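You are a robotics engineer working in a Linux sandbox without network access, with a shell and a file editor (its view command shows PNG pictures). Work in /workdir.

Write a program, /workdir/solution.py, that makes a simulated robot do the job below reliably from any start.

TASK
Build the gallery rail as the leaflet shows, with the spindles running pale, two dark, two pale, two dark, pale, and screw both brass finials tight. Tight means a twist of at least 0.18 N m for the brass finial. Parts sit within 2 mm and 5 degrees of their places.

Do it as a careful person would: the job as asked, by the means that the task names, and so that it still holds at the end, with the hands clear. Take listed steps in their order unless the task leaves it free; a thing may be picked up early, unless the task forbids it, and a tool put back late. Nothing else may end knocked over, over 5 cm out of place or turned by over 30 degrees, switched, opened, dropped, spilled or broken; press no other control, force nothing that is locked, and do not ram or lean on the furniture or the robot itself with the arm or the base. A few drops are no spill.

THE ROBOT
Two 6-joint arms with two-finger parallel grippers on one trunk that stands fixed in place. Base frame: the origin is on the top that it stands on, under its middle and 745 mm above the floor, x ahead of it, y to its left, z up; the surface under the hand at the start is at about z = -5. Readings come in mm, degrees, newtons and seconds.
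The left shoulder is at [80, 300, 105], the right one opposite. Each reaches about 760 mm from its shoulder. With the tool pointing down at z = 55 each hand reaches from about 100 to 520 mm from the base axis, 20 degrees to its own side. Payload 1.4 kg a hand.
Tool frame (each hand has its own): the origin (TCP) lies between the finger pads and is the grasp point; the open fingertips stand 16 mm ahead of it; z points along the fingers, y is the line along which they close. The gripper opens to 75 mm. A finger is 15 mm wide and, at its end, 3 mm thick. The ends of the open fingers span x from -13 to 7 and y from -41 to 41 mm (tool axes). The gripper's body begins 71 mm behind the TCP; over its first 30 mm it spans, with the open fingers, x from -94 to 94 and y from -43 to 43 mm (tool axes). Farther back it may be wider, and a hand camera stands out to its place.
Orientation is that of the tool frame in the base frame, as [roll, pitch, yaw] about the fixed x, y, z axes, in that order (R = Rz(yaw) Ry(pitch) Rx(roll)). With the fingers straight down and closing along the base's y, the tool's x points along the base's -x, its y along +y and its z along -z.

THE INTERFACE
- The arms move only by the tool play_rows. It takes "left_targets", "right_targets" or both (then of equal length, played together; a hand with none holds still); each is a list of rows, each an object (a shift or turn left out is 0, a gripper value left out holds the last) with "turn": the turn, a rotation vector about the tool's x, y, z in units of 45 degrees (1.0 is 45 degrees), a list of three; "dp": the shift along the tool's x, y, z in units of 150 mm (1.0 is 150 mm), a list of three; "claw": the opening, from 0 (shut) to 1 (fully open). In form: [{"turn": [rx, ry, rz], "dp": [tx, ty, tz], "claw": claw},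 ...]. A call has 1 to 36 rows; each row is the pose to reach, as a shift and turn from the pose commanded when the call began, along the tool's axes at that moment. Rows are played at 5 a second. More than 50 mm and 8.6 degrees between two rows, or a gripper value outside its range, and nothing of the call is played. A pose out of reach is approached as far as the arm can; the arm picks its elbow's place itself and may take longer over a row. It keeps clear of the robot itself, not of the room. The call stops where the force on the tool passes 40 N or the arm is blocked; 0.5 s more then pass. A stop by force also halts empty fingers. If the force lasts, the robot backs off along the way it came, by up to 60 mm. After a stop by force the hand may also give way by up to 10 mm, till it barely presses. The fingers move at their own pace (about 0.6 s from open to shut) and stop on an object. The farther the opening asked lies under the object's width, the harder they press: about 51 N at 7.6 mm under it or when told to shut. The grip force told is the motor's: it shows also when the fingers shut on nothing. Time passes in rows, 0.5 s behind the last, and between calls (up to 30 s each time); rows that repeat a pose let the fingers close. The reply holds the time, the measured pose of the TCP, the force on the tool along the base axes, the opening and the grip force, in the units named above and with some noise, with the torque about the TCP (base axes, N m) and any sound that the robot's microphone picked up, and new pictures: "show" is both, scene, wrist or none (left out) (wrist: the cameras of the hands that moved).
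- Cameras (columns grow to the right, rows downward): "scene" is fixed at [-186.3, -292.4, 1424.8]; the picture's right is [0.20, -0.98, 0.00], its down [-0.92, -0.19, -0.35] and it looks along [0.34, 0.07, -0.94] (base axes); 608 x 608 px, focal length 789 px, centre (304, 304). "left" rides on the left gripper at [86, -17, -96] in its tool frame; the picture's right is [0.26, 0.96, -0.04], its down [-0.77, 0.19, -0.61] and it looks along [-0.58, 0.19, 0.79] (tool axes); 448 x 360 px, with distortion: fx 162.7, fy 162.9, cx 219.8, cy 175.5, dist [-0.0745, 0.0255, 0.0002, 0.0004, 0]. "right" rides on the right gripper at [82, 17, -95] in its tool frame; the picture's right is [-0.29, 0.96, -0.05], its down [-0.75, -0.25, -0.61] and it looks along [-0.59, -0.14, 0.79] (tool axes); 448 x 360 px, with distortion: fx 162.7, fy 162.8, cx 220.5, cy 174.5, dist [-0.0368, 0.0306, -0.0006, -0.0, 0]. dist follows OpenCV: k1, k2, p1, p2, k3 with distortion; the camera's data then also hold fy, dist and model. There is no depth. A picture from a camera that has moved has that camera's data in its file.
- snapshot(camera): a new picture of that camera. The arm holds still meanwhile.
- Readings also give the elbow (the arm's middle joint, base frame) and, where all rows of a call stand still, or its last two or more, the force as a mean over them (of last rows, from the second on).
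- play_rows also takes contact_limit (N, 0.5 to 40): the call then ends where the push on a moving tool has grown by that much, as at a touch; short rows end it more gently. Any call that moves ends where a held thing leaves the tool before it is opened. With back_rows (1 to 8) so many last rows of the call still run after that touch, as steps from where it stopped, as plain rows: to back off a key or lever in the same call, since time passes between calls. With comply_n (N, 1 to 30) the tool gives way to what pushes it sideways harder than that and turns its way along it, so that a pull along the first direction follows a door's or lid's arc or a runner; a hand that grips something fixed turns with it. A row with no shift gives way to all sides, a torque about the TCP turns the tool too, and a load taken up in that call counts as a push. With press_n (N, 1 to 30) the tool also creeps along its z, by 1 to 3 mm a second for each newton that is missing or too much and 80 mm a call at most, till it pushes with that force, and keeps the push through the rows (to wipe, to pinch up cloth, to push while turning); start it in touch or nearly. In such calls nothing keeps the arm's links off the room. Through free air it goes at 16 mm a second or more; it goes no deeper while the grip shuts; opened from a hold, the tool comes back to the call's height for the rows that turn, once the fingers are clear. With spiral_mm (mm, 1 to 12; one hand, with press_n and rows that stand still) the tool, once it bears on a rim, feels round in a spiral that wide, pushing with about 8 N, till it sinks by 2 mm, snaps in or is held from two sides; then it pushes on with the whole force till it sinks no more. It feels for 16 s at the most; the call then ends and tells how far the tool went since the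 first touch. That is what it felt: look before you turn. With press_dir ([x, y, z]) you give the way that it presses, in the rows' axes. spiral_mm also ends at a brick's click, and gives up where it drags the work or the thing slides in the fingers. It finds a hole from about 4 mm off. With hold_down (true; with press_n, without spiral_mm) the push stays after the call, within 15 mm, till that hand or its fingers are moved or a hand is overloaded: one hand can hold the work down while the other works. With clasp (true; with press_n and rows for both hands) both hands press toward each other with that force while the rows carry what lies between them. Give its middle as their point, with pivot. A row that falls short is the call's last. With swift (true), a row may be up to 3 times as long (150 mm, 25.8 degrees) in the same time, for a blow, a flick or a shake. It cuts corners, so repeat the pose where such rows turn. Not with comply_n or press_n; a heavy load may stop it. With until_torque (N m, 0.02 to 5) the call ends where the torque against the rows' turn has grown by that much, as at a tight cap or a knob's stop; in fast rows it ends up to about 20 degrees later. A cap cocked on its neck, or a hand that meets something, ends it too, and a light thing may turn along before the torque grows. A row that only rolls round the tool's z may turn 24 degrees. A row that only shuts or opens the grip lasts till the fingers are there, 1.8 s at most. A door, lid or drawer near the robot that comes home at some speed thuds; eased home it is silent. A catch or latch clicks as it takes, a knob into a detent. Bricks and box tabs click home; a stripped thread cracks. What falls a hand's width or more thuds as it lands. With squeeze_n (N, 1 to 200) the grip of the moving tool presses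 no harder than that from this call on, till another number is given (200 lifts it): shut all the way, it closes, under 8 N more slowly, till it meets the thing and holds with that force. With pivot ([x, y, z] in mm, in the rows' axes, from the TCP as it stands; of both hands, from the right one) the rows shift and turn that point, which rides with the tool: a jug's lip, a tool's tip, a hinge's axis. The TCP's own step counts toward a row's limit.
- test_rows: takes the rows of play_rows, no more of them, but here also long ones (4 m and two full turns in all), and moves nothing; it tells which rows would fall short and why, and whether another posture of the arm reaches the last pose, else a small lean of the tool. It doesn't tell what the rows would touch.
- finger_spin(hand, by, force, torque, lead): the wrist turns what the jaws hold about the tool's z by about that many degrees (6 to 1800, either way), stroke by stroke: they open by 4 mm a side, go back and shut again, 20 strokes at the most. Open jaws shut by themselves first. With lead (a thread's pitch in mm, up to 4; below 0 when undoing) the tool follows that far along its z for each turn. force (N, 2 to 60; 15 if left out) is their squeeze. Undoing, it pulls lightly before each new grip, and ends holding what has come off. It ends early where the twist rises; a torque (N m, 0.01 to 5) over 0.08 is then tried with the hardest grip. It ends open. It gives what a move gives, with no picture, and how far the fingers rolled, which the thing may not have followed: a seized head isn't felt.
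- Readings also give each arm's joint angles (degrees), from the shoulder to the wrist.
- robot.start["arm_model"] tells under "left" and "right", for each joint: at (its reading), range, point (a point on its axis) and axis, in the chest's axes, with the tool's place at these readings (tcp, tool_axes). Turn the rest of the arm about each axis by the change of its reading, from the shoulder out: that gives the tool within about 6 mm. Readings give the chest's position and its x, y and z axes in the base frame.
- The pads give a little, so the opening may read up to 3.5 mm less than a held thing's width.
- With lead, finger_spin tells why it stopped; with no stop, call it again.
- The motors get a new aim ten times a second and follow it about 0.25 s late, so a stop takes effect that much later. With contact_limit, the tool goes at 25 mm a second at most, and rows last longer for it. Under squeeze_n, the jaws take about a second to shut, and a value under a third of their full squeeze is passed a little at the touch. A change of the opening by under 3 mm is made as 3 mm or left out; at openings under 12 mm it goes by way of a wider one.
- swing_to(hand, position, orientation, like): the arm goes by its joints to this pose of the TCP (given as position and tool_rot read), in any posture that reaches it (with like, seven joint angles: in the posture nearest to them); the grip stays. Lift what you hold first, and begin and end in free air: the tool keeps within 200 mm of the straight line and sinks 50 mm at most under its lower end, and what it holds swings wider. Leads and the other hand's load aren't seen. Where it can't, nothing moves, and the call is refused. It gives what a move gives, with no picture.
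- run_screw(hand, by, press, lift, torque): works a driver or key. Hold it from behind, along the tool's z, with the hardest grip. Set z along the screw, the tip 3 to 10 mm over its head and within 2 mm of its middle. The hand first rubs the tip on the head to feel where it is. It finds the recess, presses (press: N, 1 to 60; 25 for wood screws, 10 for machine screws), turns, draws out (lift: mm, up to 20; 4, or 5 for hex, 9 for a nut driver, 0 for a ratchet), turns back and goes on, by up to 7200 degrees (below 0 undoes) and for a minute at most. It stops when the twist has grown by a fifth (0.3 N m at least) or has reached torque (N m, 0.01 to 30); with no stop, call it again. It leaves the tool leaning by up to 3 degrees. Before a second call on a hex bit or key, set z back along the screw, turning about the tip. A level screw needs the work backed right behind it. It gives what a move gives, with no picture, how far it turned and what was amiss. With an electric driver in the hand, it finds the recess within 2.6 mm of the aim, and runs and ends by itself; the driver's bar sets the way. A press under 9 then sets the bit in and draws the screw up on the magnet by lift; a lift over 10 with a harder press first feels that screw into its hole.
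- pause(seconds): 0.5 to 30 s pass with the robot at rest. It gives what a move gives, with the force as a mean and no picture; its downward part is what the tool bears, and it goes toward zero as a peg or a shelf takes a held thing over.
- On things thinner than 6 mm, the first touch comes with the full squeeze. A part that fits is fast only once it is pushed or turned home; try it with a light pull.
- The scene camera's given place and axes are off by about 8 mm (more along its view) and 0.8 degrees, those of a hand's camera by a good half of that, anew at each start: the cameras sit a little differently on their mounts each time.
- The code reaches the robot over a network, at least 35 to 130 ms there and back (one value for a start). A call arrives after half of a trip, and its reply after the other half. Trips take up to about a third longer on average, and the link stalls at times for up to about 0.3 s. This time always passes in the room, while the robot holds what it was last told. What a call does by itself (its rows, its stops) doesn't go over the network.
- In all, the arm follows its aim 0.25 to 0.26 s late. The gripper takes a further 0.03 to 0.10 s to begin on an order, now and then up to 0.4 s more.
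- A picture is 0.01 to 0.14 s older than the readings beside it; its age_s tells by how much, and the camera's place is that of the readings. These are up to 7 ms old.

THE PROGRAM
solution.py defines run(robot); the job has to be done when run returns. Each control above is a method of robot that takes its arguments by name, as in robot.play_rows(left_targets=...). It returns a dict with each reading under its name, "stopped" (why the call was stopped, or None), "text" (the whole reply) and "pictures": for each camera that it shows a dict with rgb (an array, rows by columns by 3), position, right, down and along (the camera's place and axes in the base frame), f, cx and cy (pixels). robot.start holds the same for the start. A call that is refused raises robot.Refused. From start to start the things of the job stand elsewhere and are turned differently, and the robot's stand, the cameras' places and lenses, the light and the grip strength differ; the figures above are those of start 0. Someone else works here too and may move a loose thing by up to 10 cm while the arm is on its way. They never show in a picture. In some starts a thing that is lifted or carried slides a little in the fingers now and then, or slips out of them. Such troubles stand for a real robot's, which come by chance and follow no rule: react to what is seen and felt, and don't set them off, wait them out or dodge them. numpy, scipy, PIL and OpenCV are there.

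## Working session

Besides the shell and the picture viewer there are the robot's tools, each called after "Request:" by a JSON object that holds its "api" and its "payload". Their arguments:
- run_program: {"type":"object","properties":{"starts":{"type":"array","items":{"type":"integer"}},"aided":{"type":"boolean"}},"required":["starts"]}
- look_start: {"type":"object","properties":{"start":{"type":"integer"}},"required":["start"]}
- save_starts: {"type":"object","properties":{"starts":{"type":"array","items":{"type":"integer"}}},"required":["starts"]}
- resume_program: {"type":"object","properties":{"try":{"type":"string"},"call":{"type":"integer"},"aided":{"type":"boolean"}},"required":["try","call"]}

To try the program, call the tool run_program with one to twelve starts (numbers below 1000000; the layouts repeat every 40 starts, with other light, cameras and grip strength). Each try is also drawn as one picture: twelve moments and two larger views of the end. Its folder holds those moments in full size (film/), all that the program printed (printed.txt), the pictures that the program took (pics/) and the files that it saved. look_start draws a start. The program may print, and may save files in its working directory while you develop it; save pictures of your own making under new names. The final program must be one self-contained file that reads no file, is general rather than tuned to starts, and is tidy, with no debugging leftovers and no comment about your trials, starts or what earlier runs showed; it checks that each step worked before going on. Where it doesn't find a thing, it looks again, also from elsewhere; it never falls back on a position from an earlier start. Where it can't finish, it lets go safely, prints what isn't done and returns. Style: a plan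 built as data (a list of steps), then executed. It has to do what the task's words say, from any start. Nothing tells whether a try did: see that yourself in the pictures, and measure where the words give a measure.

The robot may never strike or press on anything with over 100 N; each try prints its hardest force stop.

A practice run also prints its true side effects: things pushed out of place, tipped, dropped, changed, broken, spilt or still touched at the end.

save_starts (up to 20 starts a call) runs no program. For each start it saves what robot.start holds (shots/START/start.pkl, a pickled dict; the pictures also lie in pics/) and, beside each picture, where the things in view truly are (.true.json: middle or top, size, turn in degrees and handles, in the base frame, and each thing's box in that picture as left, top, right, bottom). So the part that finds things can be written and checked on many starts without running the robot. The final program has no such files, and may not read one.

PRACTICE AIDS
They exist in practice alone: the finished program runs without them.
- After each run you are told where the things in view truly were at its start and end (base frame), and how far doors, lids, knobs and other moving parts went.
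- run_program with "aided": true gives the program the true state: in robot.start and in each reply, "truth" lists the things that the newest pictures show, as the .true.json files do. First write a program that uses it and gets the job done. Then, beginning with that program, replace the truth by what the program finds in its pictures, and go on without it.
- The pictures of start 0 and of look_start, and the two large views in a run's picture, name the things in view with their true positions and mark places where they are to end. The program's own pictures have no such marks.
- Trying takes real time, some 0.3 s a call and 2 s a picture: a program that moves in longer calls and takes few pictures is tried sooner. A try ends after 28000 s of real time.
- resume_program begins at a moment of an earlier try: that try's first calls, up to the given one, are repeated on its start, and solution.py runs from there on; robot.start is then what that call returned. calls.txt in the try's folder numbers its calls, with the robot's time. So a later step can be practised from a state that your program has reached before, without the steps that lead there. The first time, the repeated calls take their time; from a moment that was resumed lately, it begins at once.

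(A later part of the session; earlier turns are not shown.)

```bash
cd /workdir && ls -la . src exp && wc -l src/*.py && cat src/a_head.py src/b_geometry.py src/c_kinematics.py
```

```text
.:
total 49924
drwxr-xr-x  9 agent agent     4096 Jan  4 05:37 .
drwxr-xr-x 22 root  root      4096 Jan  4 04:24 ..
-rw-r--r--  1 agent agent      534 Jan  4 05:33 build.py
-rw-r--r--  1 agent agent 27268204 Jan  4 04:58 cal1.pkl
-rw-r--r--  1 agent agent     2255 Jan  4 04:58 cal1.py
-rw-r--r--  1 agent agent 23698004 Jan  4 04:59 cal2.pkl
-rw-r--r--  1 agent agent     1237 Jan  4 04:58 cal2.py
-rw-r--r--  1 agent agent     2307 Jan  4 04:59 cal3.py
-rw-r--r--  1 agent agent     2930 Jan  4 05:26 dev.py
drwxr-xr-x  2 agent agent     4096 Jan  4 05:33 exp
-rw-r--r--  1 agent agent      755 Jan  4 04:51 lst.py
drwxr-xr-x  2 agent agent     4096 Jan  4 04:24 pics
-rw-r--r--  1 agent agent     1112 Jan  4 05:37 replay.py
drwxr-xr-x 13 agent agent     4096 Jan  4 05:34 runs
-rw-r--r--  1 agent agent     3472 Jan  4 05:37 shim.py
drwxr-xr-x 42 agent agent     4096 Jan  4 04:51 shots
-rw-r--r--  1 agent agent    61217 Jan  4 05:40 solution.py
drwxr-xr-x  2 agent agent     4096 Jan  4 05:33 src
drwxr-xr-x  3 agent agent     4096 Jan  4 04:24 start0
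-rw-r--r--  1 agent agent     2663 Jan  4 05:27 t.py
-rw-r--r--  1 agent agent     3618 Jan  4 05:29 t2.py
-rw-r--r--  1 agent agent      625 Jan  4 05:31 t3.py
-rw-r--r--  1 agent agent      696 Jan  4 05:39 t4.py
-rw-r--r--  1 agent agent      769 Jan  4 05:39 t5.py
drwxr-xr-x  2 agent agent     4096 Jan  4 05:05 v

exp:
total 28
drwxr-xr-x 2 agent agent 4096 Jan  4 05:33 .
drwxr-xr-x 9 agent agent 4096 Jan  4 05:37 ..
-rw-r--r-- 1 agent agent 3166 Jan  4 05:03 base.py
-rw-r--r-- 1 agent agent 2511 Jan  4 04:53 e1.py
-rw-r--r-- 1 agent agent 1081 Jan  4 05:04 e2.py
-rw-r--r-- 1 agent agent 2160 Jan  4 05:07 e3.py
-rw-r--r-- 1 agent agent   91 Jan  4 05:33 s1.py

src:
total 104
drwxr-xr-x 2 agent agent  4096 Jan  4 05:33 .
drwxr-xr-x 9 agent agent  4096 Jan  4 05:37 ..
-rw-r--r-- 1 agent agent   552 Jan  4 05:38 a_head.py
-rw-r--r-- 1 agent agent  4957 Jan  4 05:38 b_geometry.py
-rw-r--r-- 1 agent agent  5677 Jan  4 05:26 c_kinematics.py
-rw-r--r-- 1 agent agent  1702 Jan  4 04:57 cam0.py
-rw-r--r-- 1 agent agent  5692 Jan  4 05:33 d_shapes.py
-rw-r--r-- 1 agent agent 12809 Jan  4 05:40 e_views.py
-rw-r--r-- 1 agent agent  4555 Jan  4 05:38 f_calibration.py
-rw-r--r-- 1 agent agent  1783 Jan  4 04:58 fit0.py
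-rw-r--r-- 1 agent agent  4178 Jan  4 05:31 g_paths.py
-rw-r--r-- 1 agent agent 10405 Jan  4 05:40 h_arm.py
-rw-r--r-- 1 agent agent  8821 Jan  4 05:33 i_survey.py
-rw-r--r-- 1 agent agent  1636 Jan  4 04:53 kin0.py
   16 src/a_head.py
  147 src/b_geometry.py
  116 src/c_kinematics.py
   33 src/cam0.py
  112 src/d_shapes.py
  227 src/e_views.py
   95 src/f_calibration.py
   30 src/fit0.py
   90 src/g_paths.py
  206 src/h_arm.py
  181 src/i_survey.py
   34 src/kin0.py
 1287 total
"""Builds the gallery rail with two arms.

The clamped board is the reference for everything: each hand picture that shows it refines a
model of the arms' errors, and every part is found by fitting its known shape to pictures, both
where it lies and while it is held.  Lengths are in mm, angles in degrees, poses are 4 x 4.
"""
import itertools
from dataclasses import dataclass
from functools import reduce

import cv2
import numpy as np
from scipy import ndimage
from scipy.spatial.distance import cdist
from scipy.spatial.transform import Rotation


# ----------------------------------------------------------------------------- geometry

X, Y, UP = np.eye(3)
RANDOM = np.random.default_rng(0)


def norm(v):
    return np.linalg.norm(v, axis=-1)


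def unit(v):
    v = np.asarray(v, float)
    return v / np.maximum(norm(v), 1e-12)[..., None]


def rotation(vector):
    """Rotation matrices from rotation vectors in degrees."""
    vector = np.radians(np.asarray(vector, float))
    return Rotation.from_rotvec(vector.reshape(-1, 3)).as_matrix().reshape(vector.shape + (3,))


def rotation_vector(matrix):
    matrix = np.asarray(matrix)[..., :3, :3]
    vector = Rotation.from_matrix(matrix.reshape(-1, 3, 3)).as_rotvec(degrees=True)
    return vector.reshape(matrix.shape[:-1])


def pose(axes=np.eye(3), origin=(0, 0, 0)):
    axes, origin = np.asarray(axes, float), np.asarray(origin, float)
    result = np.zeros(np.broadcast_shapes(axes.shape[:-2], origin.shape[:-1]) + (4, 4))
    result[..., :3, :3], result[..., :3, 3], result[..., 3, 3] = axes, origin, 1
    return result


def shift(vector):
    return pose(origin=vector)


def turn(axis, angle):
    return pose(rotation(np.asarray(angle, float)[..., None] * axis))


def inverse(frame):
    axes = np.swapaxes(frame[..., :3, :3], -1, -2)
    return pose(axes, -(axes @ frame[..., :3, 3:])[..., 0])


def place(frame, points):
    """Points (n x 3) of a frame, or of each of several, in the outer frame."""
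    return np.asarray(points, float) @ np.swapaxes(frame[..., :3, :3], -1, -2) + frame[..., None, :3, 3]


def origin(frame):
    return frame[..., :3, 3]


def nudged(frame, step):
    """The frame after a small turn and shift (six numbers) along its own axes."""
    return frame @ pose(rotation(step[..., :3]), step[..., 3:])


def difference(start, end):
    """The step that nudges one frame into another."""
    between = inverse(start) @ end
    return np.concatenate([rotation_vector(between), origin(between)], -1)


def blend(start, end, fractions):
    """Poses on the straight way between two poses."""
    fractions = np.asarray(fractions, float)[:, None]
    step = difference(start, end)
    return nudged(start, fractions * step)


def flat(spots):
    """Level poses from x, y, z and heading."""
    spots = np.asarray(spots, float)
    return pose(rotation(spots[..., 3:] * UP), spots[..., :3])


def heading(frame):
    return np.degrees(np.arctan2(frame[..., 1, 0], frame[..., 0, 0]))


def angle_between(a, b):
    return np.degrees(np.arccos(np.clip((unit(a) * unit(b)).sum(-1), -1, 1)))


def grid(*axes):
    return np.array(list(itertools.product(*axes)), float)


@dataclass
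class Box:
    frame: np.ndarray
    half: np.ndarray

    def moved(self, frame):
        return Box(frame @ self.frame, self.half)

    def corners(self):
        return place(self.frame, grid((-1, 1), (-1, 1), (-1, 1)) * self.half)

    def along_edges(self, count):
        """Points strewn along the twelve edges, from the middle and along the box's own axes."""
        steps = (np.arange(count)[:, None] + 0.5) * (0.8192, 0.6710, 0.5497, 0.4142) % 1
        free = np.searchsorted(np.cumsum(self.half ** 0.7) / (self.half ** 0.7).sum(), steps[:, 3])
        return self.half * np.where(np.eye(3)[free], 2 * steps[:, :3] - 1, np.sign(steps[:, :3] - 0.5))

    def distance(self, points):
        beyond = np.abs((points - origin(self.frame)) @ self.frame[:3, :3]) - self.half
        return norm(np.maximum(beyond, 0)) + np.minimum(beyond.max(-1), 0)

    def entry(self, eye, rays, margin=0.0):
        """At what multiple of each ray from the eye the box begins; infinite where it is missed."""
        eye = (eye - origin(self.frame)) @ self.frame[:3, :3]
        rays = rays @ self.frame[:3, :3] + 1e-9
        middle, spread = np.moveaxis(-eye / rays, -1, 0), np.moveaxis((self.half + margin) / np.abs(rays), -1, 0)
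        first, last = reduce(np.maximum, middle - spread), reduce(np.minimum, middle + spread)
        return np.where((first < last) & (last > 0), first, np.inf)


def box(low, high):
    low, high = np.array(low, float), np.array(high, float)
    return Box(shift((low + high) / 2), (high - low) / 2)


def ball_row(start, end, radius, count):
    """Balls (x, y, z, radius) in a row."""
    return np.column_stack([np.linspace(start, end, count), np.full(count, radius)])


def move_balls(frame, balls):
    centres = place(frame, balls[:, :3])
    return np.concatenate([centres, np.broadcast_to(balls[:, 3:], centres.shape[:-1] + (1,))], -1)



def climb(score, samples, spread, rounds=7, kept=30):
    """The best sample and its score, after breeding ever closer variations of the good ones."""
    for number in range(rounds):
        best = samples[np.argsort(-score(samples))[:kept]]
        noise = RANDOM.normal(size=(12,) + best.shape) * spread * 0.7 ** number
        samples = np.vstack([best, *(best + noise)])
    scores = score(samples)
    return samples[scores.argmax()], scores.max()

# ----------------------------------------------------------------------------- the robot's shape

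SIDES = {"left": 1, "right": -1}
JOINT_LOW = np.array([-148.0, -88, 2, -88, 2, -118])
JOINT_HIGH = np.array([173.0, 118, 175, 88, 178, 118])
SHOULDER_OUT, UPPER_ARM, WRIST = 20.0, 264.0, 74.05
FOREARM = np.array([-60.0, 0, 245])
HAND = np.array([44.0, 0, 166.3])
FULL_OPENING = 75.0
TOOL_DOWN = pose(np.diag([-1.0, 1, -1]))


def shoulder(side):
    return np.array([60.0, 300 * side, 105])


def joint_axes(side):
    return np.array([-side * UP, Y, Y, Y, -side * X, -side * UP])


def link_frames(side, joints):
    """The frames of the six links, the last with its origin at the TCP."""
    angles = np.asarray(joints, float) - [0, 0, 0, 0, 90, 0]
    offsets = np.array([shoulder(side), SHOULDER_OUT * X, UPPER_ARM * UP, FOREARM, WRIST * UP, 0 * X])
    steps = pose(rotation(angles[..., None] * joint_axes(side)), offsets)
    frames = list(itertools.accumulate(np.moveaxis(steps, -3, 0), np.matmul))
    return frames[:5] + [frames[5] @ shift(HAND)]


def tool_pose(side, joints):
    return link_frames(side, joints)[5]


def joints_for(side, tool):
    """Joint angles for tool poses, whatever the joints' ranges; NaN beyond the arm's length."""
    wrist = origin(tool @ shift(-HAND)) - shoulder(side)
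    swing = np.degrees(np.arctan2(wrist[..., 1], wrist[..., 0]))
    axes = turn(UP, -swing) @ tool
    yaw = np.degrees(np.arcsin(np.clip(-axes[..., 1, 2], -1, 1)))
    pitch = np.arctan2(axes[..., 0, 2], axes[..., 2, 2]) % (2 * np.pi)
    rest = turn(X, -yaw) @ turn(Y, -np.degrees(pitch)) @ axes
    roll = np.degrees(np.arctan2(rest[..., 1, 0], rest[..., 0, 0]))
    out = norm(wrist[..., :2]) - SHOULDER_OUT - WRIST * np.sin(pitch)
    up = wrist[..., 2] - WRIST * np.cos(pitch)
    length, crank = norm(FOREARM), np.arctan2(-FOREARM[0], FOREARM[2])
    cosine = (out ** 2 + up ** 2 - UPPER_ARM ** 2 - length ** 2) / (2 * UPPER_ARM * length)
    bend = np.where(np.abs(cosine) <= 1, np.arccos(np.clip(cosine, -1, 1)), np.nan)
    lean = np.arctan2(out, up) - np.arctan2(length * np.sin(bend), UPPER_ARM + length * np.cos(bend))
    pitches = np.degrees([lean, bend + crank, pitch - lean - bend - crank])
    return np.stack([-side * swing, *pitches, 90 - side * yaw, -side * roll], -1)


def gravity_torques(side, joints):
    """Roughly what the arm's weight asks of the shoulder, the elbow and the wrist, in N m."""
    frames = link_frames(side, joints)
    masses = ((1, 1.5, (0, 0, 132)), (2, 1.0, (-50, 0, 120)), (3, 0.6, (-20, 0, 40)), (5, 0.9, (-44, 0, -110)))
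    torques = np.zeros(np.shape(joints)[:-1] + (3,))
    for link, mass, centre in masses:
        for joint in range(1, min(link, 3) + 1):
            lever = origin(frames[link] @ shift(centre)) - origin(frames[joint])
            torques[..., joint - 1] += 9.81e-3 * mass * (lever * frames[0][..., :3, 0]).sum(-1)
    return torques


# A finger by its cross sections along the tool's z: z, the x of its back edge, its thickness.
FINGER_FRONT = 7.0
FINGER_SECTIONS = ((16, -3, 3), (8, -10, 4), (1, -16, 5), (-7, -25, 7), (-16, -34, 9), (-26, -46, 13),
                   (-38, -68, 17), (-48, -94, 21), (-70, -94, 22))
PALM = box((-94, -45, -200), (9, 45, -62))


def finger_balls():
    rows = []
    for z, back, thickness in FINGER_SECTIONS[:-2] + ((-57, -94, 22),):
        radius = max(thickness / 2, 2.0)
        y, z = thickness / 2, min(z, 16 - radius)
        count = min(int((FINGER_FRONT - back) / radius / 1.8) + 1, 5)
        rows.append(ball_row((back + radius, y, z), (FINGER_FRONT - radius, y, z), radius, count))
    return np.vstack(rows)


FINGER_BALLS = finger_balls()
PALM_BALLS = np.vstack([ball_row((-83, y, -80), (-4, y, -80), 15, 4) for y in (-32, 0, 32)]
                       + [ball_row((-44, 0, -108), (-44, 0, -166), 36, 3), [(-83, 0, -98, 18)]])
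LINK_BALLS = (np.vstack([ball_row((0, 0, -80), (0, 0, -40), 42, 2), [(15, 0, 0, 50)]]),
              np.vstack([ball_row((0, 0, 55), (0, 0, 215), 40, 5), [(0, 0, UPPER_ARM, 55)]]),
              np.vstack([ball_row((-60, 0, 70), (-60, 0, 200), 40, 4), [(-45, 0, 20, 55)]]),
              np.array([(0, 0, 0, 47), (-45, 0, 25, 38), (-52, 0, WRIST, 40)]))
TRUNK_BALLS = np.vstack([[(0, 0, 10, 58), (0, 0, 60, 42)], ball_row((-15, 0, 100), (-150, 0, 620), 30, 14),
                         ball_row((-150, 0, 650), (-130, 0, 740), 30, 3),
                         ball_row((-80, -35, 780), (-80, 35, 780), 75, 2)])
FOOT_PLATES = [box((24, 300 * side - 100, -12), (96, 300 * side + 100, 5)) for side in SIDES.values()]


def hand_balls(side, opening):
    """Balls that cover the fingers, the palm and the camera, in the tool frame."""
    finger = FINGER_BALLS + (0, opening / 2, 0, 0)
    camera = [ball_row((5, -3 * side, -120), (65, -14 * side, -113), 10, 4), [(92, -18 * side, -108, 20)]]
    return np.vstack([finger, finger * (1, -1, 1, 1), PALM_BALLS] + camera)


def hand_outlines(opening):
    """Corner points of convex pieces that make up the fingers and the palm, in the tool frame."""
    sections = [grid((back, FINGER_FRONT), (opening / 2, opening / 2 + thickness), (z,))
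                for z, back, thickness in FINGER_SECTIONS]
    pieces = [np.vstack(pair) for pair in zip(sections, sections[1:])]
    return pieces + [piece * (1, -1, 1) for piece in pieces] + [PALM.corners()]


def arm_balls(side, joints, carried):
    """Balls that cover the links, followed by those given in the tool frame."""
    frames = link_frames(side, joints)
    parts = [move_balls(frame, balls) for frame, balls in zip(frames, LINK_BALLS)]
    return np.concatenate(parts + [move_balls(frames[5], carried)], -2)
```

```bash
cd /workdir && cat src/d_shapes.py src/e_views.py
```

```text
# ----------------------------------------------------------------------------- the things of the job

@dataclass(eq=False)
class Shape:
    """A kind of thing.  Its frame stands on the middle of its foot, with z along its axis."""
    name: str
    colour: str                 # which of a view's colour maps shows it
    pieces: list                # corner points of its convex pieces
    boxes: list                 # what a hand must keep clear of
    stances: list               # how it can rest, as its frame in a level frame on the table
    twins: np.ndarray           # the turns that leave it looking the same
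    marks: tuple = ()           # rims of holes: points, the ways into the holes, the faces they are in

    def __post_init__(self):
        corners = np.vstack(self.pieces)
        self.bounds = box(corners.min(0), corners.max(0))
        self.middle, self.size = origin(self.bounds.frame), 2 * self.bounds.half
        count = 40 + int(self.size.max() / 4)
        rim = self.bounds.along_edges(count)
        self.around = self.middle + rim + np.sign(rim) * (np.abs(rim) == self.bounds.half) * self.depths(count)
        rim = self.bounds.along_edges(count)
        nearest = corners[norm(rim[:, None] + self.middle - corners).argmin(1)] - self.middle
        rim = rim if len(self.pieces) == 1 else nearest
        self.inside = self.middle + np.sign(rim) * np.maximum(np.abs(rim) - self.depths(count), 0)
        radius = max(self.size.min() / 2, 3)
        tip = self.bounds.half * (self.size == self.size.max()) * (1 - radius / self.size.max())
        self.balls = ball_row(self.middle - tip, self.middle + tip, np.median(self.bounds.half) * 1.15,
                              int(self.size.max() / radius / 1.5) + 1)

    def depths(self, count):
        """Distances from the surface for probes, from close to it to as far as suits the size."""
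        return np.geomspace(2, 4 + np.median(self.size) / 4, count)[:, None]


@dataclass(eq=False)
class Thing:
    shape: Shape
    frame: np.ndarray
    label: str = ""

    def boxes(self):
        return [part.moved(self.frame) for part in self.shape.boxes]

    def middle(self):
        return origin(self.frame @ shift(self.shape.middle))


def circle(count):
    return rotation(np.arange(count)[:, None] * 360 / count * UP)[:, :, 0]


def turned(*sections):
    """Convex pieces of a turned part, each from its heights and radii."""
    return [np.vstack([circle(20) * radius + height * UP for height, radius in section]) for section in sections]


def upright(width, depth, bottom, top):
    return box((-width / 2, -depth / 2, bottom), (width / 2, depth / 2, top))


def spins(count):
    return turn(UP, np.arange(count) * 360 / count)


def lying(length, radius):
    return shift((-length / 2, 0, radius)) @ turn(Y, 90)


def rims(centres, radius, face, square=False):
    """Marks for round or square holes in a face that looks up (1) or down (-1)."""
    ways = np.repeat(circle(4), 2, 0) if square else circle(8)
    along = np.cross(ways, UP) * np.resize([0.45, -0.45], 8)[:, None] * square
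    points = np.vstack([centre + (ways + along) * radius for centre in np.array(centres, float)])
    return points, np.tile(-ways, (len(centres), 1)), np.tile(face * UP, (len(points), 1))


def boxy(name, colour, boxes, stances, twins, *marks):
    return Shape(name, colour, [part.corners() for part in boxes], boxes, stances, twins,
                 tuple(np.vstack(column) for column in zip(*marks)))


AS_IS = np.eye(4)
HOLES = [np.array([40.0 * number - 140, 0, 0]) for number in range(8)]
RODS = [np.array([-180.0, 0, 0]), np.array([180.0, 0, 0])]
BOARD_THICKNESS, ROD_TOP, POST_HEIGHT, RAIL_THICKNESS = 28.0, 87.0, 60.0, 16.0
SPINDLE_TENON, POST_TENON = 15.0, 17.0
BLOCK_HOLES = [np.array([x, y, 24 - SPINDLE_TENON]) for x in (-25.0, 25.0) for y in (-66, -22, 22, 66)]

BOARD = boxy("board", "warm", [box((-215, -25, -BOARD_THICKNESS), (215, 85, 0))], [], spins(1))
BOARD_TOP = boxy("board top", "warm", [box((-215, -25, -0.01), (215, 85, 0))], [], spins(1),
                 rims(HOLES, 4.2, 1), rims(RODS, 8.2, 1, square=True))
CLAMPS = boxy("clamps", "any", [upright(66, 32, -BOARD_THICKNESS, 18).moved(shift((x, 67, 0))) for x in (-231, 231)],
              [], spins(1))
ROD = boxy("rod", "any", [upright(6, 6, 0, ROD_TOP)], [], spins(1))
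SPINDLE = Shape("spindle", "any",
                turned([(0, 4), (15, 4)], [(15, 8), (23, 8)], [(23, 4.5), (30, 7.3), (35, 8), (42, 7.2), (58, 4.6)],
                       [(58, 5), (60, 5)], [(60, 7), (75, 7)], [(75, 4), (81, 4), (83, 2.5)]),
                [upright(8, 8, 0, 83), upright(15, 15, 15, 75)], [lying(83, 8)], spins(24))
POST = boxy("post", "warm", [upright(24, 24, POST_TENON, 77), upright(16, 16, 0, POST_TENON)],
            [AS_IS, lying(77, 12), shift(77 * UP) @ turn(X, 180)], spins(4))
RAIL = boxy("rail", "warm", [upright(400, 26, 0, RAIL_THICKNESS)], [AS_IS], spins(2),
            rims([rod + RAIL_THICKNESS * UP for rod in RODS], 3.5, 1))
FINIAL = Shape("finial", "warm",
               turned([(0, 11), (3.5, 11)], [(3.5, 7), (9.5, 7)],
                      [(9.5, 7), (12.5, 10.5), (17, 13), (24, 13), (29.5, 10), (33, 5.5), (34, 2)]),
               [upright(22, 22, 0, 34)], [lying(34, 13), AS_IS], spins(24))
SPINDLE_BLOCK = boxy("spindle block", "any", [upright(90, 176, 0, 24)], [AS_IS], spins(2))
POST_BLOCK = boxy("post block", "dark", [upright(110, 60, 0, 24)],
                  [AS_IS, shift((0, 12, 30)) @ turn(X, 90), lying(24, 55)], spins(2))
LEAFLET = boxy("leaflet", "bright", [upright(420, 4, 0, 304)], [turn(X, -30)], spins(1))
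LEAFLET.boxes.append(box((-210, 0, 0), (210, 195, 6)).moved(turn(X, 30)))

# ----------------------------------------------------------------------------- pictures

TINTS = np.array([[1, 0, 0.06], [-1, 0.3, 0.06], [0, -0.3, 0.06]], np.float32)
GAMMA, EDGE_NOISE = 2.2, 0.45
NEAREST = 12.0


def ramp(image, low, high):
    """From -1 at the low value to 1 at the high one."""
    return np.clip(2 * (image - low) / (high - low) - 1, -1, 1)


def camera_pose(picture):
    left, _, right = np.linalg.svd(np.column_stack([picture[axis] for axis in ("right", "down", "along")]))
    return pose(left @ right, picture["position"])


class View:
    """A picture without lens distortion, its camera's pose, and where the robot fills it."""

    def __init__(self, picture, frame, arm=None, joints=None):
        self.frame, self.arm, self.joints, self.anchored = frame, arm, joints, False
        self.focal = picture["f"]
        self.centre = np.array([picture["cx"], picture["cy"]])
        height, width = picture["rgb"].shape[:2]
        self.size = np.array([width, height])
        lens, plain = (np.array([[self.focal, 0, self.centre[0]], [0, fy, self.centre[1]], [0, 0, 1]])
                       for fy in (picture.get("fy", self.focal), self.focal))
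        columns, rows = cv2.initUndistortRectifyMap(lens, np.array(picture.get("dist", np.zeros(5)), float), None,
                                                    plain, (width, height), cv2.CV_32FC1)
        self.rgb = cv2.remap(picture["rgb"].astype(np.float32), columns, rows, cv2.INTER_CUBIC)
        self.tints = 55 * (np.maximum(self.rgb, 0) / 120) ** GAMMA @ TINTS
        self.blind = ((columns < 2) | (rows < 2) | (columns > width - 3) | (rows > height - 3)).astype(np.uint8)
        self.blind[[0, 1, -2, -1]] = self.blind[:, [0, 1, -2, -1]] = 1

    @property
    def eye(self):
        return origin(self.frame)

    def local(self, points):
        return (points - self.eye) @ self.frame[:3, :3]

    def flatten(self, local):
        """Pixels of points in the camera's frame; far outside the picture for those behind it."""
        depth = local[..., 2:]
        return np.where(depth > 1, local[..., :2] / np.maximum(depth, 1) * self.focal + self.centre, -1e4)

    def project(self, points):
        return self.flatten(self.local(points))

    def look_up(self, image, pixels):
        cells = np.clip(pixels + 0.5, 0, self.size - 1).astype(int)
        return image[cells[..., 1], cells[..., 0]]

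    def hull(self, corners):
        """The corners of a convex piece that outline it, in order and in the camera's frame."""
        local = self.local(corners)
        ahead, behind = local[local[:, 2] >= NEAREST], local[local[:, 2] < NEAREST]
        if len(ahead) and len(behind):
            share = (ahead[:, None, 2:] - NEAREST) / (ahead[:, None, 2:] - behind[:, 2:])
            ahead = np.vstack([ahead, *(ahead[:, None] + share * (behind - ahead[:, None]))])
        if len(ahead) < 3:
            return None
        return ahead[cv2.convexHull(self.flatten(ahead).astype(np.float32), returnPoints=False)[:, 0]]

    def mask(self, pieces, balls=(), margin=2):
        """The pixels that convex pieces and balls fill."""
        image = np.zeros(self.blind.shape, np.uint8)
        for hull in map(self.hull, pieces):
            if hull is not None:
                cv2.fillConvexPoly(image, np.round(self.flatten(hull)).astype(np.int32), 1)
        for ball in balls:
            way = unit(ball[:3] - self.eye)
            side = unit(np.cross(way, (0.6, 0.1, 0.8)))
            hull = self.hull(ball[:3] + ball[3] * 1.05 * circle(12)[:, :2] @ (side, np.cross(way, side)))
            if hull is not None:
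                cv2.fillConvexPoly(image, np.round(self.flatten(hull)).astype(np.int32), 1)
        return cv2.dilate(image, np.ones((2 * margin + 1,) * 2, np.uint8))

    def colour_map(self, colour, known=()):
        """1 where the picture has that colour, -1 where it has not, 0 on the robot and on known things."""
        red, green, blue = np.moveaxis(cv2.GaussianBlur(self.rgb, (0, 0), 0.7), -1, 0)
        redness, yellowness = (red - green) / (red + green + 20), (green - blue) / (green + blue + 20)
        table = (self.blind == 0) & (redness <= np.percentile(redness[self.blind == 0], 25))
        redness, yellowness = redness - np.median(redness[table]), yellowness - np.median(yellowness[table])
        brightness = green / np.median(green[table])
        image = ramp(redness, 0.03, 0.07)
        if colour == "warm":
            image = np.minimum(image, ramp(redness + yellowness / 2, 0.08, 0.16))
        elif colour == "dark":
            image = np.minimum(image, ramp(brightness, 1.0, 0.8))
        elif colour == "bright":
            image = np.minimum(image, ramp(brightness, 0.7, 1.0))
        pieces = [place(thing.frame, piece) for thing in known for piece in thing.shape.pieces]
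        return image * (1 - (self.blind | self.mask(pieces, margin=3)))

    def hole_map(self):
        """1 on small dark spots within brighter wood, fading over a few pixels around them."""
        red = cv2.GaussianBlur(self.rgb[..., 0], (0, 0), 0.7)
        around = cv2.morphologyEx(red, cv2.MORPH_CLOSE, np.ones((11, 11)))
        wood = cv2.blur(self.colour_map("warm"), (13, 13)) > 0.5
        spots = wood & (red < 0.8 * around) & (red == ndimage.minimum_filter(red, 7))
        return 1 / (1 + (ndimage.distance_transform_edt(~spots) / 4) ** 2) * (1 - self.blind)

    def hidden(self, points, things):
        """Which points lie outside the picture, on the robot, or behind one of the things."""
        hidden = self.look_up(self.blind, self.project(points)) > 0
        for thing in things:
            for part in thing.boxes():
                hidden |= part.entry(self.eye, points - self.eye, margin=2.0) < 0.98
        return hidden

    def presence(self, image, shape, frames):
        """1 where the colour map shows the shape at a pose and stops at its outline, -1 where it is not there."""
        between = inverse(self.frame) @ frames
        probes = self.look_up(image, self.flatten(place(between, shape.inside)))
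        inside = probes.sum(-1) / np.maximum(np.abs(probes).sum(-1), 0.4 * len(shape.inside))
        likely = inside > 0
        eyes = origin(inverse(between[likely]))[:, None]
        clear = np.isinf(shape.bounds.entry(eyes, shape.around - eyes, margin=1.0))
        probes = self.look_up(image, self.flatten(place(between[likely], shape.around))) * clear
        inside[likely] *= np.maximum(-probes, 0).sum(-1) / np.maximum(np.abs(probes).sum(-1), 0.15 * len(shape.around))
        return inside

    def coverage(self, image, shape, expected):
        """A score for poses near the expected one: how much of the colour the shape's box covers there."""
        core = self.mask([place(expected, shape.bounds.corners())]) * (1 - self.blind)
        pixels = np.argwhere(ndimage.maximum_filter(core, 71) * (image != 0))[:, ::-1]
        sample = pixels[RANDOM.permutation(len(pixels))[:2000]]
        rays = np.column_stack([sample - self.centre, np.full(len(sample), self.focal)])
        values = self.look_up(image, sample) * len(pixels) / max(len(sample), 1) / max(core.sum(), 500)

        def score(frames):
            cameras = inverse(frames) @ self.frame
            ways = rays @ np.swapaxes(cameras[:, :3, :3], 1, 2)
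            return np.isfinite(shape.bounds.entry(origin(cameras)[:, None], ways)) @ values

        return score

    def outline(self, shape, frame):
        """Points of the shape, in its own frame, where the picture should show an edge, and the ways out."""
        hulls = [hull for hull in (self.hull(place(frame, piece)) for piece in shape.pieces) if hull is not None]
        points, normals, borders = [np.zeros((0, 3))], [np.zeros((0, 2))], []
        for hull in hulls:
            pixels = self.flatten(hull)
            outward = unit((np.roll(pixels, -1, 0) - pixels)[:, ::-1] * (1, -1))
            borders.append((outward, (outward * pixels).sum(-1)))
            sides = np.roll(hull, -1, 0) - hull
            ends = np.cumsum(norm(sides))
            spacing = max(2.0 * norm(hull.mean(0)) / self.focal, ends[-1] / 150)
            stations = np.arange(spacing / 2, ends[-1], spacing)
            index = np.searchsorted(ends, stations)
            points.append(hull[index] + sides[index] * (1 - (ends[index] - stations) / norm(sides[index]))[:, None])
            normals.append(outward[index])
        points, normals = np.vstack(points), np.vstack(normals)
        beside = self.flatten(points) + 1.5 * normals
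        for outward, reach in borders:
            free = (beside @ outward.T - reach).max(-1) > 0.7
            points, normals, beside = points[free], normals[free], beside[free]
        return place(inverse(frame) @ self.frame, points), normals

    def rims(self, shape, frame):
        """The shape's marks that face the camera, as points in its own frame and ways out in the picture."""
        points, ways, faces = shape.marks
        facing = (unit(origin(inverse(frame) @ self.frame) - points) * faces).sum(-1) > 0.25
        points, ways, faces = points[facing], ways[facing], faces[facing]
        here, along, out = (self.project(place(frame, points + step)) for step in (0, np.cross(ways, faces), ways))
        normals = unit((along - here)[:, ::-1] * (1, -1))
        return points, normals * np.sign((normals * (out - here)).sum(-1))[:, None]

    def edges(self, pixels, normals, reach):
        """How far along each normal the colour leaves that of the inside, and whether it clearly does."""
        offsets = np.arange(-reach - 2, reach + 2.1, 0.5)
        spots = (pixels[:, None] + offsets[:, None] * normals[:, None]).astype(np.float32)
        profile = cv2.remap(self.tints, spots[..., 0], spots[..., 1], cv2.INTER_LINEAR)
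        own = np.median(self.look_up(self.tints, pixels - min(reach, 3) * normals), 0)
        slope = ndimage.gaussian_filter1d(profile, 1.4, axis=1, order=1)
        strength = norm(slope)
        peak = (strength >= np.roll(strength, 1, 1)) & (strength > np.roll(strength, -1, 1))
        merit = strength * peak * (((profile - own) * slope).sum(-1) > 0) * np.exp(-(offsets / reach) ** 2)
        merit[:, np.abs(offsets) > reach] = 0
        rows, best = np.arange(len(pixels)), np.clip(merit.argmax(1), 1, len(offsets) - 2)
        before, at, after = (strength[rows, best + step] for step in (-1, 0, 1))
        between = np.clip((before - after) / np.minimum(before - 2 * at + after, -1e-6) / 2, -1, 1)
        return offsets[best] + between / 2, (merit[rows, best] > 0) & (at > 0.15 + 0.05 * profile[..., 2].max(1))


@dataclass
class Fit:
    frame: np.ndarray
    information: np.ndarray     # what the pictures alone tell about a step of the frame
    matched: int                # how many points of the outline lie on an edge
    share: float                # their share of those in sight


def looseness(turns, shifts):
    """The information of a guess that may be off by these angles and lengths along its own axes."""
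    return np.diag(np.concatenate([np.broadcast_to(turns, 3), np.broadcast_to(shifts, 3)]) ** -2.0)


def fit(views, shape, guess, prior, others, reaches=(4, 3, 2, 2), stance=AS_IS):
    """The frame near the guess in which the shape, standing in that stance, lies on the views' edges."""
    frame = guess
    for reach in reaches:
        rows, misses, seen = [np.zeros((0, 6))], [np.zeros(0)], 0
        for view in views:
            points, normals = view.outline(shape, frame @ stance)
            if shape.marks and reach <= 3:
                points, normals = map(np.vstack, zip((points, normals), view.rims(shape, frame @ stance)))
            visible = ~view.hidden(place(frame @ stance, points), others)
            if not visible.any():
                continue
            points, normals, seen = place(stance, points[visible]), normals[visible], seen + visible.sum()
            moved = view.project(place(nudged(frame, np.vstack([np.zeros(6), np.eye(6) * 0.01])), points))
            offsets, clear = view.edges(moved[0], normals, reach)
            rows.append(((moved[1:] - moved[0]) * normals).sum(-1).T[clear] / 0.01)
            misses.append(offsets[clear])
        rows, misses = np.vstack(rows), np.concatenate(misses)
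        step, pull = np.zeros(6), prior @ difference(frame, guess)
        for scale in (reach, reach / 2, reach / 4, reach / 4):
            weights = 1 / (1 + ((misses - rows @ step) / scale) ** 2) / (EDGE_NOISE * reach / 2) ** 2
            information = rows.T * weights @ rows
            step = np.linalg.solve(information + prior, rows.T * weights @ misses + pull)
        frame = nudged(frame, step)
    matched = int((np.abs(misses - rows @ step) < 1).sum())
    return Fit(frame, information, matched, matched / max(seen, 1))
```

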